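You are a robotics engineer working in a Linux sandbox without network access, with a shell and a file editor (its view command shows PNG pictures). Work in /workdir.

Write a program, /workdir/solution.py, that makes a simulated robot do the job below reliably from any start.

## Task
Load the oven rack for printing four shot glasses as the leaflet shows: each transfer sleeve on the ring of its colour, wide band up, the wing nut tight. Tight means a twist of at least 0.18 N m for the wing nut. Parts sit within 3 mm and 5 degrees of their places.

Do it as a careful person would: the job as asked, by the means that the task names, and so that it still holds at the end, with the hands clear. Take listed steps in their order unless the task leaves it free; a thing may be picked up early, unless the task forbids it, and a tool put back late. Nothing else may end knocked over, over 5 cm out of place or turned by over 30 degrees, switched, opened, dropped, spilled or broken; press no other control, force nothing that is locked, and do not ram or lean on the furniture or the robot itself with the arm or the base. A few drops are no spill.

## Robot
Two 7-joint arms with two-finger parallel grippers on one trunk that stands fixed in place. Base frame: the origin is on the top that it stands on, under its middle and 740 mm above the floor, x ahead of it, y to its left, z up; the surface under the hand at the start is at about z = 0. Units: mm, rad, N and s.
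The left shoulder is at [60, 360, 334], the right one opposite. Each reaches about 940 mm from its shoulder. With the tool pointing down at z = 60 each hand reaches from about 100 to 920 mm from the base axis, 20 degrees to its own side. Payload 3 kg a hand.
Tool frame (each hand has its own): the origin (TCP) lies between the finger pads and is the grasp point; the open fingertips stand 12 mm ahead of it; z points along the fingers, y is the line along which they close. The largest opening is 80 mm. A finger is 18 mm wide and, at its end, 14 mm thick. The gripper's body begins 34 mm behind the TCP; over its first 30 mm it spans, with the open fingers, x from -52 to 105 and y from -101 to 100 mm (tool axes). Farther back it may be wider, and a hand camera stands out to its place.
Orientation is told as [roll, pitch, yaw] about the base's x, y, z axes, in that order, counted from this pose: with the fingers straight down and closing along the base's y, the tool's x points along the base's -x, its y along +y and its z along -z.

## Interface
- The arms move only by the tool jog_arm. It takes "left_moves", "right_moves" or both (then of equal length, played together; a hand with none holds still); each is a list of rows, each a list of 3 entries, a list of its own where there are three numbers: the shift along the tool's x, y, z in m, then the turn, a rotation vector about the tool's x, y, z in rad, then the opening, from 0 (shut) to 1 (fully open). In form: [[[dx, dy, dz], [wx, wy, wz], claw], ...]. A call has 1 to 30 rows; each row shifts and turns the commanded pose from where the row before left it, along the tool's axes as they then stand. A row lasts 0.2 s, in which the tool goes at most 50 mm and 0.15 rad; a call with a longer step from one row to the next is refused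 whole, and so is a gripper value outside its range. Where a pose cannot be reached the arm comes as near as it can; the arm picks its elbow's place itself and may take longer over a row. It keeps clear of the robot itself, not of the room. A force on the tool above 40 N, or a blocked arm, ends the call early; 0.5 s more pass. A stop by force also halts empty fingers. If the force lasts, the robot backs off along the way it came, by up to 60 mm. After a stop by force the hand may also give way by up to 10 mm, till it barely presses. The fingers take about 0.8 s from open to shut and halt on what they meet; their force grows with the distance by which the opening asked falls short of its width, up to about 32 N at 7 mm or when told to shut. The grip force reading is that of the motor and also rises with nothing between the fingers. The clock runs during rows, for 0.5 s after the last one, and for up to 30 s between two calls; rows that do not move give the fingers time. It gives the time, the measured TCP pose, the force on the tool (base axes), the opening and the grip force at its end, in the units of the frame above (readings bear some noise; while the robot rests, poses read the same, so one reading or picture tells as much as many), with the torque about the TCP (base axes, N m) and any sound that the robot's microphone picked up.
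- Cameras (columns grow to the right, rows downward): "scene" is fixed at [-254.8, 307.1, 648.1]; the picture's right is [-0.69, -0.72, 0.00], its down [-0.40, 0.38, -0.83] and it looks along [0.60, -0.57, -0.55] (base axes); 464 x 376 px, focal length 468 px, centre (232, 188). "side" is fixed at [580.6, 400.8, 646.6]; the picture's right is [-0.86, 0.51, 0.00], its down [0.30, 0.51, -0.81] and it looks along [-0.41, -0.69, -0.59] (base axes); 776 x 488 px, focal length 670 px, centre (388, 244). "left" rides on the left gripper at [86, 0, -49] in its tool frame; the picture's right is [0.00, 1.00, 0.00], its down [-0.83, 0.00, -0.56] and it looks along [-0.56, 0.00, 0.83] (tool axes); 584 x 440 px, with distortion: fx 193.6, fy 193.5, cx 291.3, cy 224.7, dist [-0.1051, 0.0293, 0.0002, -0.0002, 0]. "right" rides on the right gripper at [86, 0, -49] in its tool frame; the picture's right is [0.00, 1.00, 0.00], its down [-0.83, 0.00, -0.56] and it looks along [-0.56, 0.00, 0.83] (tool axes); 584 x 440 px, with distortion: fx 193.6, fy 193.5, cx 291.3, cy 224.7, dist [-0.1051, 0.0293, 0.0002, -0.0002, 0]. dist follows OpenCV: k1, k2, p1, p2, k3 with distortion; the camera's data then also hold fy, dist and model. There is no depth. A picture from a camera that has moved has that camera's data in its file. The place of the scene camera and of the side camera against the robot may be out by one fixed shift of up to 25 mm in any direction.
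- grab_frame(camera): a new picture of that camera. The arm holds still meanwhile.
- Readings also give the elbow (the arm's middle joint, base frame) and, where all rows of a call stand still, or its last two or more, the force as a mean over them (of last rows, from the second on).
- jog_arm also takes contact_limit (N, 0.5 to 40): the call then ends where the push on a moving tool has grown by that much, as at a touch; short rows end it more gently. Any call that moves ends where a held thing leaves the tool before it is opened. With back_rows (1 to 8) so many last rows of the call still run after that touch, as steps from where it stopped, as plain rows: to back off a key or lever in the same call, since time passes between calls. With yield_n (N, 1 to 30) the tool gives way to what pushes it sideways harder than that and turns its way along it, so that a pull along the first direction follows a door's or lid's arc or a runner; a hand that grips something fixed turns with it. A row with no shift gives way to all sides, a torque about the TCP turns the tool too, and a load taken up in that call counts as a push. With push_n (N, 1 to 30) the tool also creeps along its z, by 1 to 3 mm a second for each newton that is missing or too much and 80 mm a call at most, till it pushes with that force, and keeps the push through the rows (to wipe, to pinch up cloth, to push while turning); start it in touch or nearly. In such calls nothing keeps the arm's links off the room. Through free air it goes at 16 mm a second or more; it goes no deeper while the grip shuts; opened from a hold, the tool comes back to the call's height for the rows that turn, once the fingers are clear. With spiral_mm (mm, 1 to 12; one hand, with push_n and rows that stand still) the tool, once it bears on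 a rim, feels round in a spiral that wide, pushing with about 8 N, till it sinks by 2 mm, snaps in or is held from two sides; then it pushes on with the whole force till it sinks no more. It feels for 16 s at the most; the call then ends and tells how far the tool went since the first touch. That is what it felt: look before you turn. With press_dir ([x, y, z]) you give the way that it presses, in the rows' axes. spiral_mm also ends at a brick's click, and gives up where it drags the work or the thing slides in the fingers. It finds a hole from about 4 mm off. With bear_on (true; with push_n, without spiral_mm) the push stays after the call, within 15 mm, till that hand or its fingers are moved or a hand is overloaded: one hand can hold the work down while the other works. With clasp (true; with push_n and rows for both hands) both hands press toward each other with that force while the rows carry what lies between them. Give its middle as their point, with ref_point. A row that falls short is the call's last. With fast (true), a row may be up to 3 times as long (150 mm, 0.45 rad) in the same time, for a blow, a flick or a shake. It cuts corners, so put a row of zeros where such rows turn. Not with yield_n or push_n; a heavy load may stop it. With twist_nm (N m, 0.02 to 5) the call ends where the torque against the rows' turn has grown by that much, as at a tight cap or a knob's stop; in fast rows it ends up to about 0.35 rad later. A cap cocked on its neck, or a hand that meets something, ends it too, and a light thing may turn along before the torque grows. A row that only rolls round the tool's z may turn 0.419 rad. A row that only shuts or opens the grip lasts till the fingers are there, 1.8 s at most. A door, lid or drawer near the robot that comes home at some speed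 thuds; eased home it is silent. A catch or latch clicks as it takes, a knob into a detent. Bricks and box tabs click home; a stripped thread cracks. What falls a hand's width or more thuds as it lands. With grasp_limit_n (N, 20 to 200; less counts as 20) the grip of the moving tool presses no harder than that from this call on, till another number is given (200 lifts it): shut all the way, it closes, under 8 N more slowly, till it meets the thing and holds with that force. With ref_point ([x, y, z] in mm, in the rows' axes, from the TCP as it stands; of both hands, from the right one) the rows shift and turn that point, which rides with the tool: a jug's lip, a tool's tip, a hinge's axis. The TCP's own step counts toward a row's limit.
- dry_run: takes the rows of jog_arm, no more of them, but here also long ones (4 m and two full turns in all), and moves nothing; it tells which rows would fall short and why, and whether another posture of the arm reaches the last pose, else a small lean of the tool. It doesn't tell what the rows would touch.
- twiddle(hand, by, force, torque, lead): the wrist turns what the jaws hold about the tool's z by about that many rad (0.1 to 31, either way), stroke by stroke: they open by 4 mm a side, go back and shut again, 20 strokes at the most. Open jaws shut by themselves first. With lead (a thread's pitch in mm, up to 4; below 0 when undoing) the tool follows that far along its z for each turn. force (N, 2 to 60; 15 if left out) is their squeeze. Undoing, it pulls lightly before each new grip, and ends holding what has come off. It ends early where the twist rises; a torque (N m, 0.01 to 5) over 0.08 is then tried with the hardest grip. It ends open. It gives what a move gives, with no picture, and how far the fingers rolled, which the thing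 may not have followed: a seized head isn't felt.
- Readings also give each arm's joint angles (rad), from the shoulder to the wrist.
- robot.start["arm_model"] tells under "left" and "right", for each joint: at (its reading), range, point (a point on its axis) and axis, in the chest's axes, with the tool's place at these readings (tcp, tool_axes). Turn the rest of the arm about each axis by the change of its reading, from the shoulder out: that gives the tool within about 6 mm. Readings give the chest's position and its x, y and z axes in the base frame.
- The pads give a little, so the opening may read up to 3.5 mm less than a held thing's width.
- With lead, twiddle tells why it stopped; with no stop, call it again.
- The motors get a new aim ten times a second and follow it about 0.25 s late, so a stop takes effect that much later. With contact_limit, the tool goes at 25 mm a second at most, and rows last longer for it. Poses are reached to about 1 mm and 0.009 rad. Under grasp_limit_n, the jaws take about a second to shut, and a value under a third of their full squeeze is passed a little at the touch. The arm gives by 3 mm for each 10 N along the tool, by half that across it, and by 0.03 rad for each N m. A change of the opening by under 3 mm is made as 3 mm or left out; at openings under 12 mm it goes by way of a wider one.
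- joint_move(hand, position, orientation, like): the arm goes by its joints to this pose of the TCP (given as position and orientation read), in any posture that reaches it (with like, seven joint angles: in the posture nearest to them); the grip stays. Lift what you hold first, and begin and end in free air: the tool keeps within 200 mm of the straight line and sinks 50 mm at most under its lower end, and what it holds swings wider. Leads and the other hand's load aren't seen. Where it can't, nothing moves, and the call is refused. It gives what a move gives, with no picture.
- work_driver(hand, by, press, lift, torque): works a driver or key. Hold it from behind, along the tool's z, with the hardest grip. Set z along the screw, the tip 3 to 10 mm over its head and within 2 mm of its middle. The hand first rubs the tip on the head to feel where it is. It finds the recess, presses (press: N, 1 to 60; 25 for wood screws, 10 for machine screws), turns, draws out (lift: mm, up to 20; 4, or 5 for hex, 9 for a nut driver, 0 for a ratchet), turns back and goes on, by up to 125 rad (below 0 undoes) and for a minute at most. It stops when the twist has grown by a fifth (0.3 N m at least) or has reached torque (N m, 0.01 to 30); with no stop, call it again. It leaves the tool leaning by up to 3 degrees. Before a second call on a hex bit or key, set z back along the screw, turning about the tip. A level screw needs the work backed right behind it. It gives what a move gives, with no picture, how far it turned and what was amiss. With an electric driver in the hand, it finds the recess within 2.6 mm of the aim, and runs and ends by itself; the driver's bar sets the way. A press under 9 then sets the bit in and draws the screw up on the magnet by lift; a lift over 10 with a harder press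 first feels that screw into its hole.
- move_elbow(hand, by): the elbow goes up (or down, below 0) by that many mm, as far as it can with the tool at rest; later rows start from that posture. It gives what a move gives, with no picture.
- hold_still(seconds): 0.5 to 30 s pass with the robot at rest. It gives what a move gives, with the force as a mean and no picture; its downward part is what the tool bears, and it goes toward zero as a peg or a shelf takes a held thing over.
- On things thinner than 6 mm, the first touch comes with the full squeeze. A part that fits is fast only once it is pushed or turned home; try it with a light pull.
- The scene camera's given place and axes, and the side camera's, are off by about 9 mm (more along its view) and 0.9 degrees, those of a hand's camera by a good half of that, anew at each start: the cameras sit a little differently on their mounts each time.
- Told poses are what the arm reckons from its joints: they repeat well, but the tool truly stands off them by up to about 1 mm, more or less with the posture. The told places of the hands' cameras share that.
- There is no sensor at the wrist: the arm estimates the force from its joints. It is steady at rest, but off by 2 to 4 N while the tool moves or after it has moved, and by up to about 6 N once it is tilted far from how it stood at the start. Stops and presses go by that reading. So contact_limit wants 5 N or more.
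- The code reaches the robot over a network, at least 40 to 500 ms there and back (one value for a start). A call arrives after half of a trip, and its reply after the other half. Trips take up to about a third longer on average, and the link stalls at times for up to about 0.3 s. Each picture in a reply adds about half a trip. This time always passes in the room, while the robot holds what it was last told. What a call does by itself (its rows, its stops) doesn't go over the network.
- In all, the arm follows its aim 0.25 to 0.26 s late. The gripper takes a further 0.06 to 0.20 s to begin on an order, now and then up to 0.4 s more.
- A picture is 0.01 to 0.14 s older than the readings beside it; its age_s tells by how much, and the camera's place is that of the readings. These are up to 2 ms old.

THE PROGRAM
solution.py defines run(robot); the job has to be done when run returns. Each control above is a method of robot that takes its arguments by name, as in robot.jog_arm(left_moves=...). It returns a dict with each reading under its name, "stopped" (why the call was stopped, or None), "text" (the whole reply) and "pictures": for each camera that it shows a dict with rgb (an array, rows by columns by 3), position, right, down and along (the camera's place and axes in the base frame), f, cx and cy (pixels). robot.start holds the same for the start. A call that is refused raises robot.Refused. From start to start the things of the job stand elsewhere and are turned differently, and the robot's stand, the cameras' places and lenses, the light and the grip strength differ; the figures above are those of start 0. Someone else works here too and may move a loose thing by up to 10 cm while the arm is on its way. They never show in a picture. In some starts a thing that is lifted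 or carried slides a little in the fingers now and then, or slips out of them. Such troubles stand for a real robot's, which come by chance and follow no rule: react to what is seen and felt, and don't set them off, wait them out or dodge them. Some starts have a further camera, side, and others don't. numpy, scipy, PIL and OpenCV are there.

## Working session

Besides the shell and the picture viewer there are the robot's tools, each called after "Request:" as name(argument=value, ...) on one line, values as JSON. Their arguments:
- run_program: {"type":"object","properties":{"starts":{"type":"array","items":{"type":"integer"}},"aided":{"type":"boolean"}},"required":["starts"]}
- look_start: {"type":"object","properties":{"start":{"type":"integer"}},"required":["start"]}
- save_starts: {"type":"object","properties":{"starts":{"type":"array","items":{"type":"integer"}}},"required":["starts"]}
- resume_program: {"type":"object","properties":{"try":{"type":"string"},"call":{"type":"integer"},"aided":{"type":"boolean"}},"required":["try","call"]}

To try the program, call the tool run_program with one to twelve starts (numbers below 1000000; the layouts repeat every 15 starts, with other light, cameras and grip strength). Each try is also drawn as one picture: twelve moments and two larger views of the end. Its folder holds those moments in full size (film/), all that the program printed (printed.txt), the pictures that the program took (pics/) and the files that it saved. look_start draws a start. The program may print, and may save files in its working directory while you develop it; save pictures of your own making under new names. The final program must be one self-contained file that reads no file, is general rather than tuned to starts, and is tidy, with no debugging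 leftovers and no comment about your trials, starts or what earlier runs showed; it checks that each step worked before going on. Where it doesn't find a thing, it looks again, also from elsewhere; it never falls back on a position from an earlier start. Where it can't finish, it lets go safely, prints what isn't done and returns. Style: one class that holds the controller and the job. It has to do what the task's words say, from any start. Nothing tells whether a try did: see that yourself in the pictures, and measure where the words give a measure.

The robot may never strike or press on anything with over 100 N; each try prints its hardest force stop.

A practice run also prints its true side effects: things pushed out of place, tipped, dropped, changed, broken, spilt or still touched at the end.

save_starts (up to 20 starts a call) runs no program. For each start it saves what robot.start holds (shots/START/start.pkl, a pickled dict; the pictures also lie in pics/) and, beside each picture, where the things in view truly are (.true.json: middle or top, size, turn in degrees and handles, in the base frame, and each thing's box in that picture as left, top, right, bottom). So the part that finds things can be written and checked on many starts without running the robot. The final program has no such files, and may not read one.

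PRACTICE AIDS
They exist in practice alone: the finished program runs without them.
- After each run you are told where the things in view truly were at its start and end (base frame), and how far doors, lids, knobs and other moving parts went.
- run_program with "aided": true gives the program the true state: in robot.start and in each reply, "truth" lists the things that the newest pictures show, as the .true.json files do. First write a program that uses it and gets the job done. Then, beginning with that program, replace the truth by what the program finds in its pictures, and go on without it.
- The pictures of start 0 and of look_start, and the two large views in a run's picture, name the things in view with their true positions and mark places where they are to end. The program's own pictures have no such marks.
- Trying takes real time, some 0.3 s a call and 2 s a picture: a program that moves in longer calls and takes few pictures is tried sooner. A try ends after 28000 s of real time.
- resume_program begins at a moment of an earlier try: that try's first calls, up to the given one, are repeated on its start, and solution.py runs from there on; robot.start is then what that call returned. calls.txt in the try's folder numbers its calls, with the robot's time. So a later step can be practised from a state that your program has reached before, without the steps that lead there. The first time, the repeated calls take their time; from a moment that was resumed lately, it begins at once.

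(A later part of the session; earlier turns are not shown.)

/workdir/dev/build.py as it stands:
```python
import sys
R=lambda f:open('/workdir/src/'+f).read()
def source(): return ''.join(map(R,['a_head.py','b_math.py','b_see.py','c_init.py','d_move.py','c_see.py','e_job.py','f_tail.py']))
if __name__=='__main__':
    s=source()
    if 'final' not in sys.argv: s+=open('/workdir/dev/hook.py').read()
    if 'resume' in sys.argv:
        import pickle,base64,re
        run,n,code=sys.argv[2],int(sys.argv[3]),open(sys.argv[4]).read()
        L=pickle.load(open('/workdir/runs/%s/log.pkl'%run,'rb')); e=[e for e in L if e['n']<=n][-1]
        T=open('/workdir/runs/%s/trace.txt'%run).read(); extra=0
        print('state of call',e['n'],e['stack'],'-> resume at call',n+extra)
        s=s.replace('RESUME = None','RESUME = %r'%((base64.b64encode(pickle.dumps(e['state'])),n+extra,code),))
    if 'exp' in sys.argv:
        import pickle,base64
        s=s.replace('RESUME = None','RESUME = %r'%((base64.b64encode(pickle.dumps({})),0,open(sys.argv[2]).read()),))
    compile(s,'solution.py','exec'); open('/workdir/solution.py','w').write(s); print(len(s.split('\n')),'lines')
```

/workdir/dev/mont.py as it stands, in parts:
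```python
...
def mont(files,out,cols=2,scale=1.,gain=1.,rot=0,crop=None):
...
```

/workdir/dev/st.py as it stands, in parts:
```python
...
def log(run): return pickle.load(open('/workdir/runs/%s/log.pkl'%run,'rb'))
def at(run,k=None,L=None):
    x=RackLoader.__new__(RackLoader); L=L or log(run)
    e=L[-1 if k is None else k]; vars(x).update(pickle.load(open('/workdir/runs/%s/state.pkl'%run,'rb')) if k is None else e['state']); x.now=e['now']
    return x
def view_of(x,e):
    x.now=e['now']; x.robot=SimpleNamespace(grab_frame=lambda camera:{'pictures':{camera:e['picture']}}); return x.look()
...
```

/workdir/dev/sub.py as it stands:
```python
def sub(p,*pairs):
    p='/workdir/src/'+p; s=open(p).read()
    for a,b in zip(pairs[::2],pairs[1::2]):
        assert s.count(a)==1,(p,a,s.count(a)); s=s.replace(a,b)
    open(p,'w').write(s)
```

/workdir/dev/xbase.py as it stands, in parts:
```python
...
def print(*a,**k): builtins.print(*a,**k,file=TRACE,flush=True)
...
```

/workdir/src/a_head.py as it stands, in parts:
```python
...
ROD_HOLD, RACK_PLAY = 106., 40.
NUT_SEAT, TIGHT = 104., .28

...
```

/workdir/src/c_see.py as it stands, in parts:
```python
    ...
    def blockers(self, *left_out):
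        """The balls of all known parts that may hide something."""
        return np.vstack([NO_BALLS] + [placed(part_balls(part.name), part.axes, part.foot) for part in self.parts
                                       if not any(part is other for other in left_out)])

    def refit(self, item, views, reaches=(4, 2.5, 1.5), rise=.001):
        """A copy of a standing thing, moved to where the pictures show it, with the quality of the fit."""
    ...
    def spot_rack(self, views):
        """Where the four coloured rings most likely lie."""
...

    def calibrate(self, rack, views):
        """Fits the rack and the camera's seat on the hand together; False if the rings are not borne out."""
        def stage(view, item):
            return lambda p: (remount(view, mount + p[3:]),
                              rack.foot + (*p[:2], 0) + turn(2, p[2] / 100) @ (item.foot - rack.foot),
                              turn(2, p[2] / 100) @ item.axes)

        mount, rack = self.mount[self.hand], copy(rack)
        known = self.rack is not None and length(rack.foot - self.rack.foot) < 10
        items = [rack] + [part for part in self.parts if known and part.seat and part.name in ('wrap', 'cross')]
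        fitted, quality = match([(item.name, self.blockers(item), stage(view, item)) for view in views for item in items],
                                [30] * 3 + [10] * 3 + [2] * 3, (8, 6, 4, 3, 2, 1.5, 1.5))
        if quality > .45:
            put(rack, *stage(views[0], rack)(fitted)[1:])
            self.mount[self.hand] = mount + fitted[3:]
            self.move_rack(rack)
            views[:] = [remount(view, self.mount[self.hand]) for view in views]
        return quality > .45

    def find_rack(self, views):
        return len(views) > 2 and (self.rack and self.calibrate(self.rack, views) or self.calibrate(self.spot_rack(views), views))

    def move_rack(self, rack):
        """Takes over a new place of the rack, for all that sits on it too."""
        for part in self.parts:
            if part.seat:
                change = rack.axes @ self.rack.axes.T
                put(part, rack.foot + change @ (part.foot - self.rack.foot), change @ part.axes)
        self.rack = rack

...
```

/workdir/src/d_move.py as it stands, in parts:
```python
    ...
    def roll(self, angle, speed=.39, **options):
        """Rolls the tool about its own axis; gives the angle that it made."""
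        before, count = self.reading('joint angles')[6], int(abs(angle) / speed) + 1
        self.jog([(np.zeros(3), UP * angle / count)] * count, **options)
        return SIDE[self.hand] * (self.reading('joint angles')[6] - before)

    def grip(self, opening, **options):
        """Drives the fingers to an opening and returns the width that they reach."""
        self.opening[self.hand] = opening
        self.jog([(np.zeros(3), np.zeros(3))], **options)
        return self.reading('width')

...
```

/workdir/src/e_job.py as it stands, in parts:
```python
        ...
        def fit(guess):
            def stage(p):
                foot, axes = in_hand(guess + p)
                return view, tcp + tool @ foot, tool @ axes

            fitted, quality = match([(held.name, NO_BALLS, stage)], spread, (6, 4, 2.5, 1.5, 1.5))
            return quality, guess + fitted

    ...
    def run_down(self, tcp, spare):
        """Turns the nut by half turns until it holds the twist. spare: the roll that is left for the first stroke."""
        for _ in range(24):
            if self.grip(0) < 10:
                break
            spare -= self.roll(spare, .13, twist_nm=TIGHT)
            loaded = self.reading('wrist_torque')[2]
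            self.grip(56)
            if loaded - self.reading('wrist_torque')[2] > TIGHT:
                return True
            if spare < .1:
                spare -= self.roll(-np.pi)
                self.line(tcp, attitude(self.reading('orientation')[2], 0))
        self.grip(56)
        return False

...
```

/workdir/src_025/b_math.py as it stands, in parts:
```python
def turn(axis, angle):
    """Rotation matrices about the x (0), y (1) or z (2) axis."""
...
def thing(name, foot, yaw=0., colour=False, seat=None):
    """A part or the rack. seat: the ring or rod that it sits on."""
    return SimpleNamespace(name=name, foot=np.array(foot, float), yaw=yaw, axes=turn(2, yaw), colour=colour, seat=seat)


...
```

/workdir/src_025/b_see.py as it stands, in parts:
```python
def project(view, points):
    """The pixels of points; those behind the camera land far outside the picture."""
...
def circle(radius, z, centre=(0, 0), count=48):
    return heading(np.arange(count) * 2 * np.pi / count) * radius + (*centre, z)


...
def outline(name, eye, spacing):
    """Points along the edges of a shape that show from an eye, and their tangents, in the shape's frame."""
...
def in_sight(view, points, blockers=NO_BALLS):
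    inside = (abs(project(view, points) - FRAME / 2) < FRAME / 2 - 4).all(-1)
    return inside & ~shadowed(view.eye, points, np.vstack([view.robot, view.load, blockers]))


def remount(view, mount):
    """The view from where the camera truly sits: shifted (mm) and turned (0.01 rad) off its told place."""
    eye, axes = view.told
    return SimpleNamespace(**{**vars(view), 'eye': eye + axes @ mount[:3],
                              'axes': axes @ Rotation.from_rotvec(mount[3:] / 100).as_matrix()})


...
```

```bash
cd /workdir/dev; cat > lcal.py <<'E'
from st import *
from mont import mont
ims=[]
for run in sys.argv[1:]:
  L=log(run); ks=[k for k,e in enumerate(L) if 'sight_nut' in e['stack']]
  for g in np.reshape(ks,(-1,3))[[0,-1]]:
    x=at(run,g[0],L); V=[view_of(x,L[k]) for k in g]; M=match
    def match(*a):
        r=M(*a); print(run,g,r[0],round(r[1],2)); return r
    rack=x.rack; x.calibrate(x.rack,V); match=M
    print('   ',[(p.name,round(x.refit(p,V).quality,2)) for p in x.parts+[x.rack] if p.name not in('glass',)])
    if len(ims)<2:
        v=V[len(ims)]; im=cv2.resize(np.clip(v.rgb*1.6,0,255).astype(np.uint8),None,fx=2,fy=2)
        for it in [rack]+[p for p in x.parts if p.name in('wrap','cross')]:
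            P=it.foot+outline(it.name,(v.eye-it.foot)@it.axes,.01)[0]@it.axes.T; P=P[in_sight(v,P,x.blockers(it))]
            for u in project(v,P): cv2.circle(im,tuple(np.rint(u*2+.5).astype(int)),1,(255,0,255),-1)
        ims.append(im[100:820,250:920])
mont(ims,'/workdir/tmp/m.png',2,1,1)
E
python lcal.py 026_start0 026_start1 026_start3
```

```text
    [('sleeve', np.float64(0.43)), ('sleeve', np.float64(0.42)), ('sleeve', np.float64(0.25)), ('sleeve', np.float64(0.43)), ('wrap', np.float64(0.24)), ('wrap', np.float64(0.24)), ('wrap', np.float64(0.28)), ('wrap', np.float64(0.25)), ('cross', np.float64(0.23)), ('nut', np.float64(0.34)), ('rack', np.float64(0.23))]
    [('sleeve', np.float64(0.43)), ('sleeve', np.float64(0.42)), ('sleeve', np.float64(0.25)), ('sleeve', np.float64(0.43)), ('wrap', np.float64(0.24)), ('wrap', np.float64(0.24)), ('wrap', np.float64(0.28)), ('wrap', np.float64(0.25)), ('cross', np.float64(0.23)), ('nut', np.float64(0.34)), ('rack', np.float64(0.23))]
    [('sleeve', np.float64(0.55)), ('sleeve', np.float64(0.6)), ('sleeve', np.float64(0.55)), ('sleeve', np.float64(0.64)), ('wrap', np.float64(0.6)), ('wrap', np.float64(0.62)), ('wrap', np.float64(0.62)), ('wrap', np.float64(0.6)), ('cross', np.float64(0.77)), ('nut', np.float64(0.75)), ('rack', np.float64(0.88))]
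    [('sleeve', np.float64(0.29)), ('sleeve', np.float64(0.28)), ('sleeve', np.float64(0.31)), ('sleeve', np.float64(0.36)), ('wrap', np.float64(0.29)), ('wrap', np.float64(0.29)), ('wrap', np.float64(0.31)), ('wrap', np.float64(0.3)), ('cross', np.float64(0.26)), ('nut', np.float64(0.59)), ('rack', np.float64(0.31))]
    [('sleeve', np.float64(0.51)), ('sleeve', np.float64(0.51)), ('sleeve', np.float64(0.49)), ('sleeve', np.float64(0.49)), ('wrap', np.float64(0.56)), ('wrap', np.float64(0.57)), ('wrap', np.float64(0.58)), ('wrap', np.float64(0.49)), ('cross', np.float64(0.75)), ('nut', np.float64(0.67)), ('rack', np.float64(0.88))]
    [('sleeve', np.float64(0.53)), ('sleeve', np.float64(0.54)), ('sleeve', np.float64(0.44)), ('sleeve', np.float64(0.45)), ('wrap', np.float64(0.58)), ('wrap', np.float64(0.57)), ('wrap', np.float64(0.55)), ('wrap', np.float64(0.44)), ('cross', np.float64(0.73)), ('nut', np.float64(0.28)), ('rack', np.float64(0.89))]
```

View /workdir/tmp/m.png

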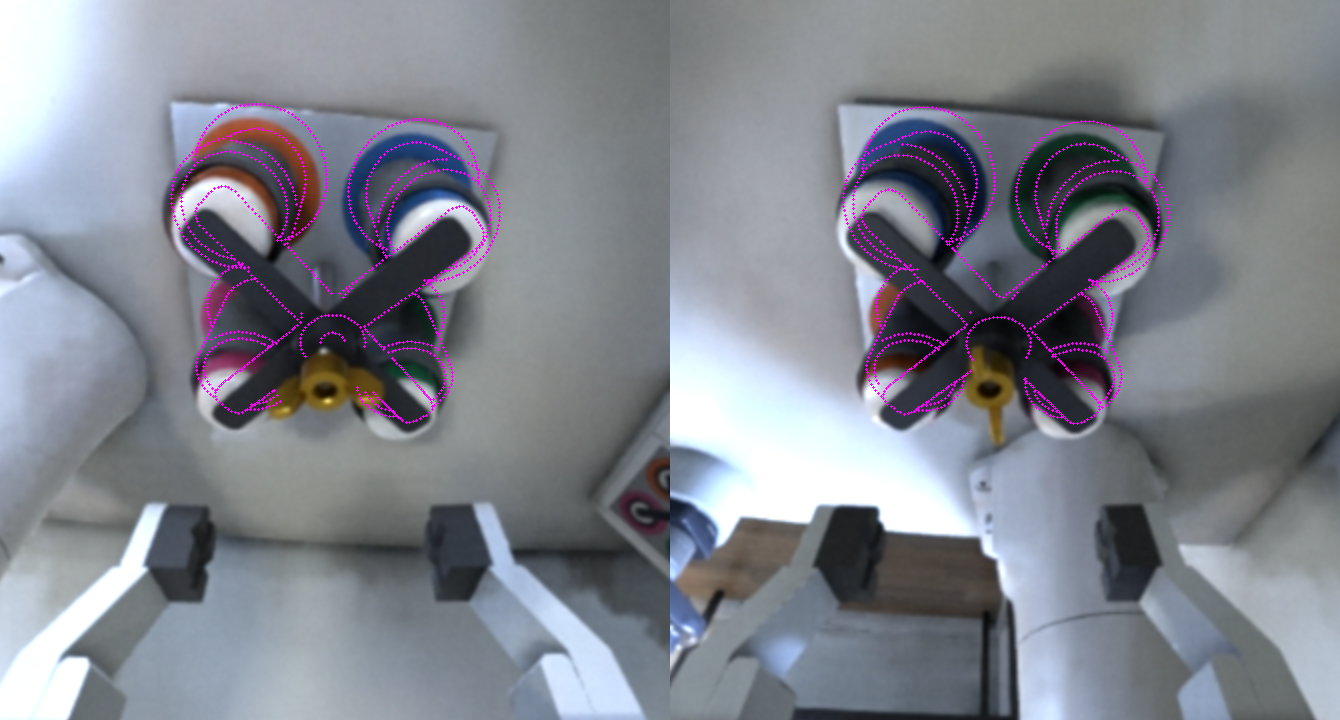

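```bash
cd /workdir/dev; python - <<'E'
from sub import sub
s=open('/workdir/src/c_see.py').read()
a=s.index("    def calibrate"); b=s.index("    def move_rack")
s=s[:a]+'''    def calibrate(self, rack, views):
        """Fits the rack, with its load, and the camera's seat on the hand together; False if they are not borne out."""
        def stage(view, item, mount):
            return lambda p: (remount(view, mount + p[3:]),
                              rack.foot + (*p[:2], 0) + turn(2, p[2] / 100) @ (item.foot - rack.foot),
                              turn(2, p[2] / 100) @ item.axes)

        before, fits = self.rack, []
        self.move_rack(rack)
        items = [rack] + [part for part in self.parts if part.seat and part.name in ('wrap', 'cross')]
        for tilt in [np.zeros(3), *circle(3.5, 0, count=8)]:
            mount = self.mount[self.hand] + (0, 0, 0, *tilt)
            sights = [(item.name, self.blockers(item), stage(view, item, mount)) for view in views for item in items]
            fits.append((*match(sights, [30] * 3 + [10] * 3 + [2] * 3, (8, 6, 4, 3, 2, 1.5, 1.5)), mount))
            if fits[-1][1] > .55:
                break
        fitted, quality, mount = max(fits, key=lambda fit: fit[1])
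        if quality < .45:
            self.move_rack(before)
            return False
        self.mount[self.hand] = mount + fitted[3:]
        self.move_rack(thing('rack', rack.foot + (*fitted[:2], 0), rack.yaw + fitted[2] / 100))
        views[:] = [remount(view, self.mount[self.hand]) for view in views]
        return True

    def find_rack(self, views):
        return len(views) > 2 and (self.rack and self.calibrate(self.rack, views) or self.calibrate(self.spot_rack(views), views))

'''+s[b:]
open('/workdir/src/c_see.py','w').write(s)
sub('e_job.py',"""            spare -= self.roll(spare, .13, twist_nm=TIGHT)
""","""            spare -= self.roll(spare, .13, twist_nm=.3)
            if self.now['stopped']:
                spare -= self.roll(min(spare, .1), .05)
""","for _ in range(24):\n            if self.grip(0)","for _ in range(30):\n            if self.grip(0)")
sub('a_head.py',"104., .28","104., .34")
E
python lcal.py 026_start0 026_start1 2>&1 | sed 's/np.float64//g' | cut -c1-260; cd ..; n=$(grep -n "> transfer <cross" runs/026_start13/trace.txt | head -1 | cut -d: -f1); sed -n "$n,+62p" runs/026_start13/trace.txt | grep -v "pic \[\|refit <rack\|< aim\|< sight" | sed 's/  */ /g; s/\[ /[/g; s/ \]/]/g; s/, /,/g; s/.press_dir.*\]} /}/' | cut -c1-200
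```

```text
    [('sleeve', (0.51)), ('sleeve', (0.44)), ('sleeve', (0.55)), ('sleeve', (0.51)), ('wrap', (0.53)), ('wrap', (0.59)), ('wrap', (0.51)), ('wrap', (0.58)), ('cross', (0.62)), ('nut', (0.56)), ('rack', (0.85))]
    [('sleeve', (0.48)), ('sleeve', (0.53)), ('sleeve', (0.5)), ('sleeve', (0.54)), ('wrap', (0.56)), ('wrap', (0.48)), ('wrap', (0.4)), ('wrap', (0.51)), ('cross', (0.41)), ('nut', (0.38)), ('rack', (0.81))]
    [('sleeve', (0.55)), ('sleeve', (0.6)), ('sleeve', (0.55)), ('sleeve', (0.64)), ('wrap', (0.6)), ('wrap', (0.62)), ('wrap', (0.62)), ('wrap', (0.6)), ('cross', (0.77)), ('nut', (0.75)), ('rack', (0.88))]
    [('sleeve', (0.29)), ('sleeve', (0.28)), ('sleeve', (0.31)), ('sleeve', (0.36)), ('wrap', (0.29)), ('wrap', (0.29)), ('wrap', (0.31)), ('wrap', (0.3)), ('cross', (0.26)), ('nut', (0.59)), ('rack', (0.31))]
 > transfer <cross [420.14 -214.49 -0.] y41 q0.84> <cross [280.91 -386.12 88.54] y37 @rod> {pitch=0.59 side=0 ease=1.05 worth=1.05 pick={yaw=4.12 ease=1.05 hover=[420.14 -214.49 149.]} place={yaw=5.63
 > fetch <cross [420.14 -214.49 -0.] y41 q0.84> {pitch=0.59 side=0 ease=1.05 worth=1.05 pick={yaw=4.12 ease=1.05 hover=[420.14 -214.49 149.]} place={yaw=5.63 ease=1.37 hover=[312.58 -410.55 148.]}}
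 #363 joint r t525 [419.0,-217.3,169.0] [0,34,-124] F [1.0,-0.6,0.4] Tz -0.04 w 17.8 0.1 q [-1.3,0.5,1.7,2.5,2.6,-0.2,-0.3] 
 #364 jog_a r t526 [418.6,-216.9,168.9] [0,34,-124] F [0.8,0.1,0.5] Tz -0.1 w 39.8 0.1 
 TRUTH label feeder [438.0,-65.0,38.0] yaw -90.0 tilt 0 [0.0,75.0]
 < refit <cross [420.14 -214.49 -0.] y41 q0.84> [view] [6 4 2.50 1.50] = <cross [419.31 -214.83 -0.] y41 q0.84>
 #366 jog_a r t529 [417.7,-217.3,45.0] [0,34,-124] F [0.0,-0.1,0.6] Tz 0.1 w 39.8 0.1 
 < refit <cross [419.31 -214.83 -0.] y41 q0.84> [view] [6 4 2.50 1.50] = <cross [419.45 -215.04 -0.] y41 q0.74>
 #368 jog_a r t530 [418.0,-217.0,42.7] [0,34,-124] F [0.9,-0.6,1.1] Tz 0.25 w 39.8 0.0 
 #369 jog_a r t532 [418.0,-217.4,20.1] [0,34,-124] F [1.7,-0.8,0.4] Tz 0.18 w 39.8 0.0 {'contact_limit': 7} 
 #370 jog_a r t533 [418.0,-217.7,20.1] [0,34,-123] F [0.8,0.3,0.9] Tz 0.08 w 25.1 23.3 
 #371 jog_a r t535 [417.6,-217.8,44.4] [0,34,-124] F [0.9,0.7,-3.3] Tz -0.1 w 24.6 22.9 
 #372 jog_a r t537 [418.5,-217.0,170.3] [0,34,-124] F [0.4,0.0,-2.9] Tz -0.03 w 24.5 23.2 
 TRUTH hold-down cross [420.0,-214.0,152.0] yaw -88.0 tilt 1 [143.0,161.0]
 < measure_held view = [0.67 [-0.23 -0.07 -6.95 0.02 -1.18 4.99]]
 < fetch = True (7s)
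 > deliver <cross [419.45 -215.04 -0.] y41 q0.84> <cross [280.91 -386.12 88.54] y37 @rod> {yaw=5.63 ease=1.37 hover=[312.58 -410.55 148.]} 2.22
 REFUSED joint_move [452.39607321276566,-77.0303030854067,237.5692244739801] it found no way there; nothing moved
 #374 joint r t540 [508.4,-152.2,217.4] [48,33,-55] F [0.6,-1.2,-2.7] Tz 0.13 w 24.5 23.1 q [-1.3,0.4,1.7,2.5,1.8,0.3,-0.3] 
 #375 joint r t542 [452.5,-77.7,237.2] [58,13,0] F [0.5,0.6,-1.7] Tz 0.08 w 24.5 22.8 q [-1.3,0.2,1.7,2.5,1.2,0.8,-0.5] 
 #376 joint r t544 [391.9,-339.0,225.5] [54,33,-8] F [1.1,1.0,-1.2] Tz 0.18 w 24.5 23.1 q [-1.4,-0.2,1.0,2.6,0.9,1.6,-0.5] 
 #377 joint r t546 [314.5,-412.7,167.9] [0,34,-38] F [1.7,1.7,1.3] Tz 0.07 w 0.0 18.0 q [-1.6,-0.7,1.3,2.7,0.7,1.5,-0.3] STOP stopped (right hand): the held thing left the tool; the commanded pose is 
 < deliver = False (4s)
 #378 jog_a r t547 [314.6,-412.6,167.9] [0,34,-38] F [1.7,1.7,1.3] Tz 0.08 w 40.0 0.0 
 < transfer = False (11s)
 < load_next cross [rod] = False (12s)
 > survey cross
 #379 joint r t549 [411.0,-430.0,394.0] [0,5,0] F [1.1,0.9,-0.5] Tz -0.27 w 40.0 0.1 q [-1.3,-1.0,0.8,2.4,0.6,1.6,-0.8] 
 TRUTH hold-down cross [375.0,-433.0,15.0] yaw 9.0 tilt 6 [0.0,29.0]
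 TRUTH wing nut [438.0,-402.0,11.0] yaw 64.0 tilt 0 [0.0,22.0]
 #381 joint r t552 [348.4,-340.2,389.3] [0,8,0] F [2.0,-1.5,1.3] Tz -0.01 w 40.0 0.0 q [-0.6,-0.9,0.5,2.6,0.4,1.6,-0.3] 
 #383 joint r t553 [411.0,-250.1,393.9] [0,5,0] F [0.5,-1.5,0.7] Tz -0.1 w 40.0 0.1 q [-0.6,-0.7,0.7,2.4,0.4,1.5,-0.1] 
 #385 joint r t555 [365.8,-109.5,386.1] [0,10,0] F [1.4,-1.1,0.4] Tz -0.07 w 40.0 0.0 q [-0.5,-0.7,0.9,2.3,0.6,1.6,0.2] 
 #387 joint r t557 [267.7,-126.3,331.0] [0,34,50] F [2.0,-0.5,1.5] Tz -0.08 w 40.0 0.1 q [-0.1,-0.5,0.9,2.4,0.2,1.7,-0.3] 
 #389 joint r t559 [333.5,-290.6,331.0] [0,34,0] F [1.2,1.1,0.6] Tz 0.07 w 40.0 0.0 q [-0.5,-0.5,0.6,2.5,0.3,1.7,-0.1] 
 #391 joint r t561 [437.2,-370.8,332.8] [0,32,0] F [0.7,1.5,0.6] Tz 0.09 w 40.0 0.1 q [-0.7,-0.2,0.6,2.2,0.1,1.7,-0.1] 
 #393 joint r t563 [315.3,-475.4,331.5] [0,34,-35] F [0.8,1.7,1.2] Tz 0.05 w 40.0 0.0 q [-0.9,-0.5,0.3,2.5,0.2,1.7,-0.0] 
 < views_from [8] = [8] (8s)
 < calibrate <rack [280.91 -386.12 0.54] y-8 q0.83> [8] = True
 < find_rack [8] = True
 #395 joint r t566 [335.3,-449.9,167.0] [0,40,-45] F [0.8,-0.2,1.7] Tz 0.24 w 40.0 0.1 q [-1.3,-0.1,0.9,2.6,0.3,1.3,0.1] 
 #397 joint r t568 [341.1,-385.3,144.7] [0,30,0] F [0.0,-0.4,0.6] Tz -0.12 w 40.0 0.0 q [-1.1,-0.2,1.0,2.7,0.2,1.1,-0.2] 
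 #399 joint r t570 [330.3,-307.8,167.6] [0,40,55] F [0.8,-1.5,-0.1] Tz -0.16 w 40.0 0.1 q [-0.7,-0.4,1.2,2.7,-0.1,1.1,-0.6] 
 < views_from [[30 -40 260 -45 40] [90 0 250 0 52] [10 0 230 0 30] [30 50 260 55 40]] [280.94 -385.87 0.54] = [view view view]
 < calibrate <rack [280.94 -385.87 0.54] y-7 q0.83> [11] = True
 < spot_parts [11] cross 1 = [<cross [375.93 -434.23 0.] y55 q0.58>]
 < spot_parts [11] nut 1 = [<nut [439.19 -401.23 0.] y65 q0.63>]
```

```bash
cd /workdir; ls; wc -l src/*; ls runs | tail -20
```

```text
dev
pics
runs
shots
solution.py
src
src_020
src_025
start0
tmp
   89 src/a_head.py
  128 src/b_math.py
  250 src/b_see.py
   13 src/c_init.py
  190 src/c_see.py
  246 src/d_move.py
  342 src/e_job.py
    4 src/f_tail.py
 1262 total
018_start10
018_start12
018_start13
018_start14
018_start8
018_start9
019_start0
019_start11
020_start1
021_start0
021_start3
021_start6
022_start0
023_start0
024_start6
025_start1
026_start0
026_start1
026_start13
026_start3
```

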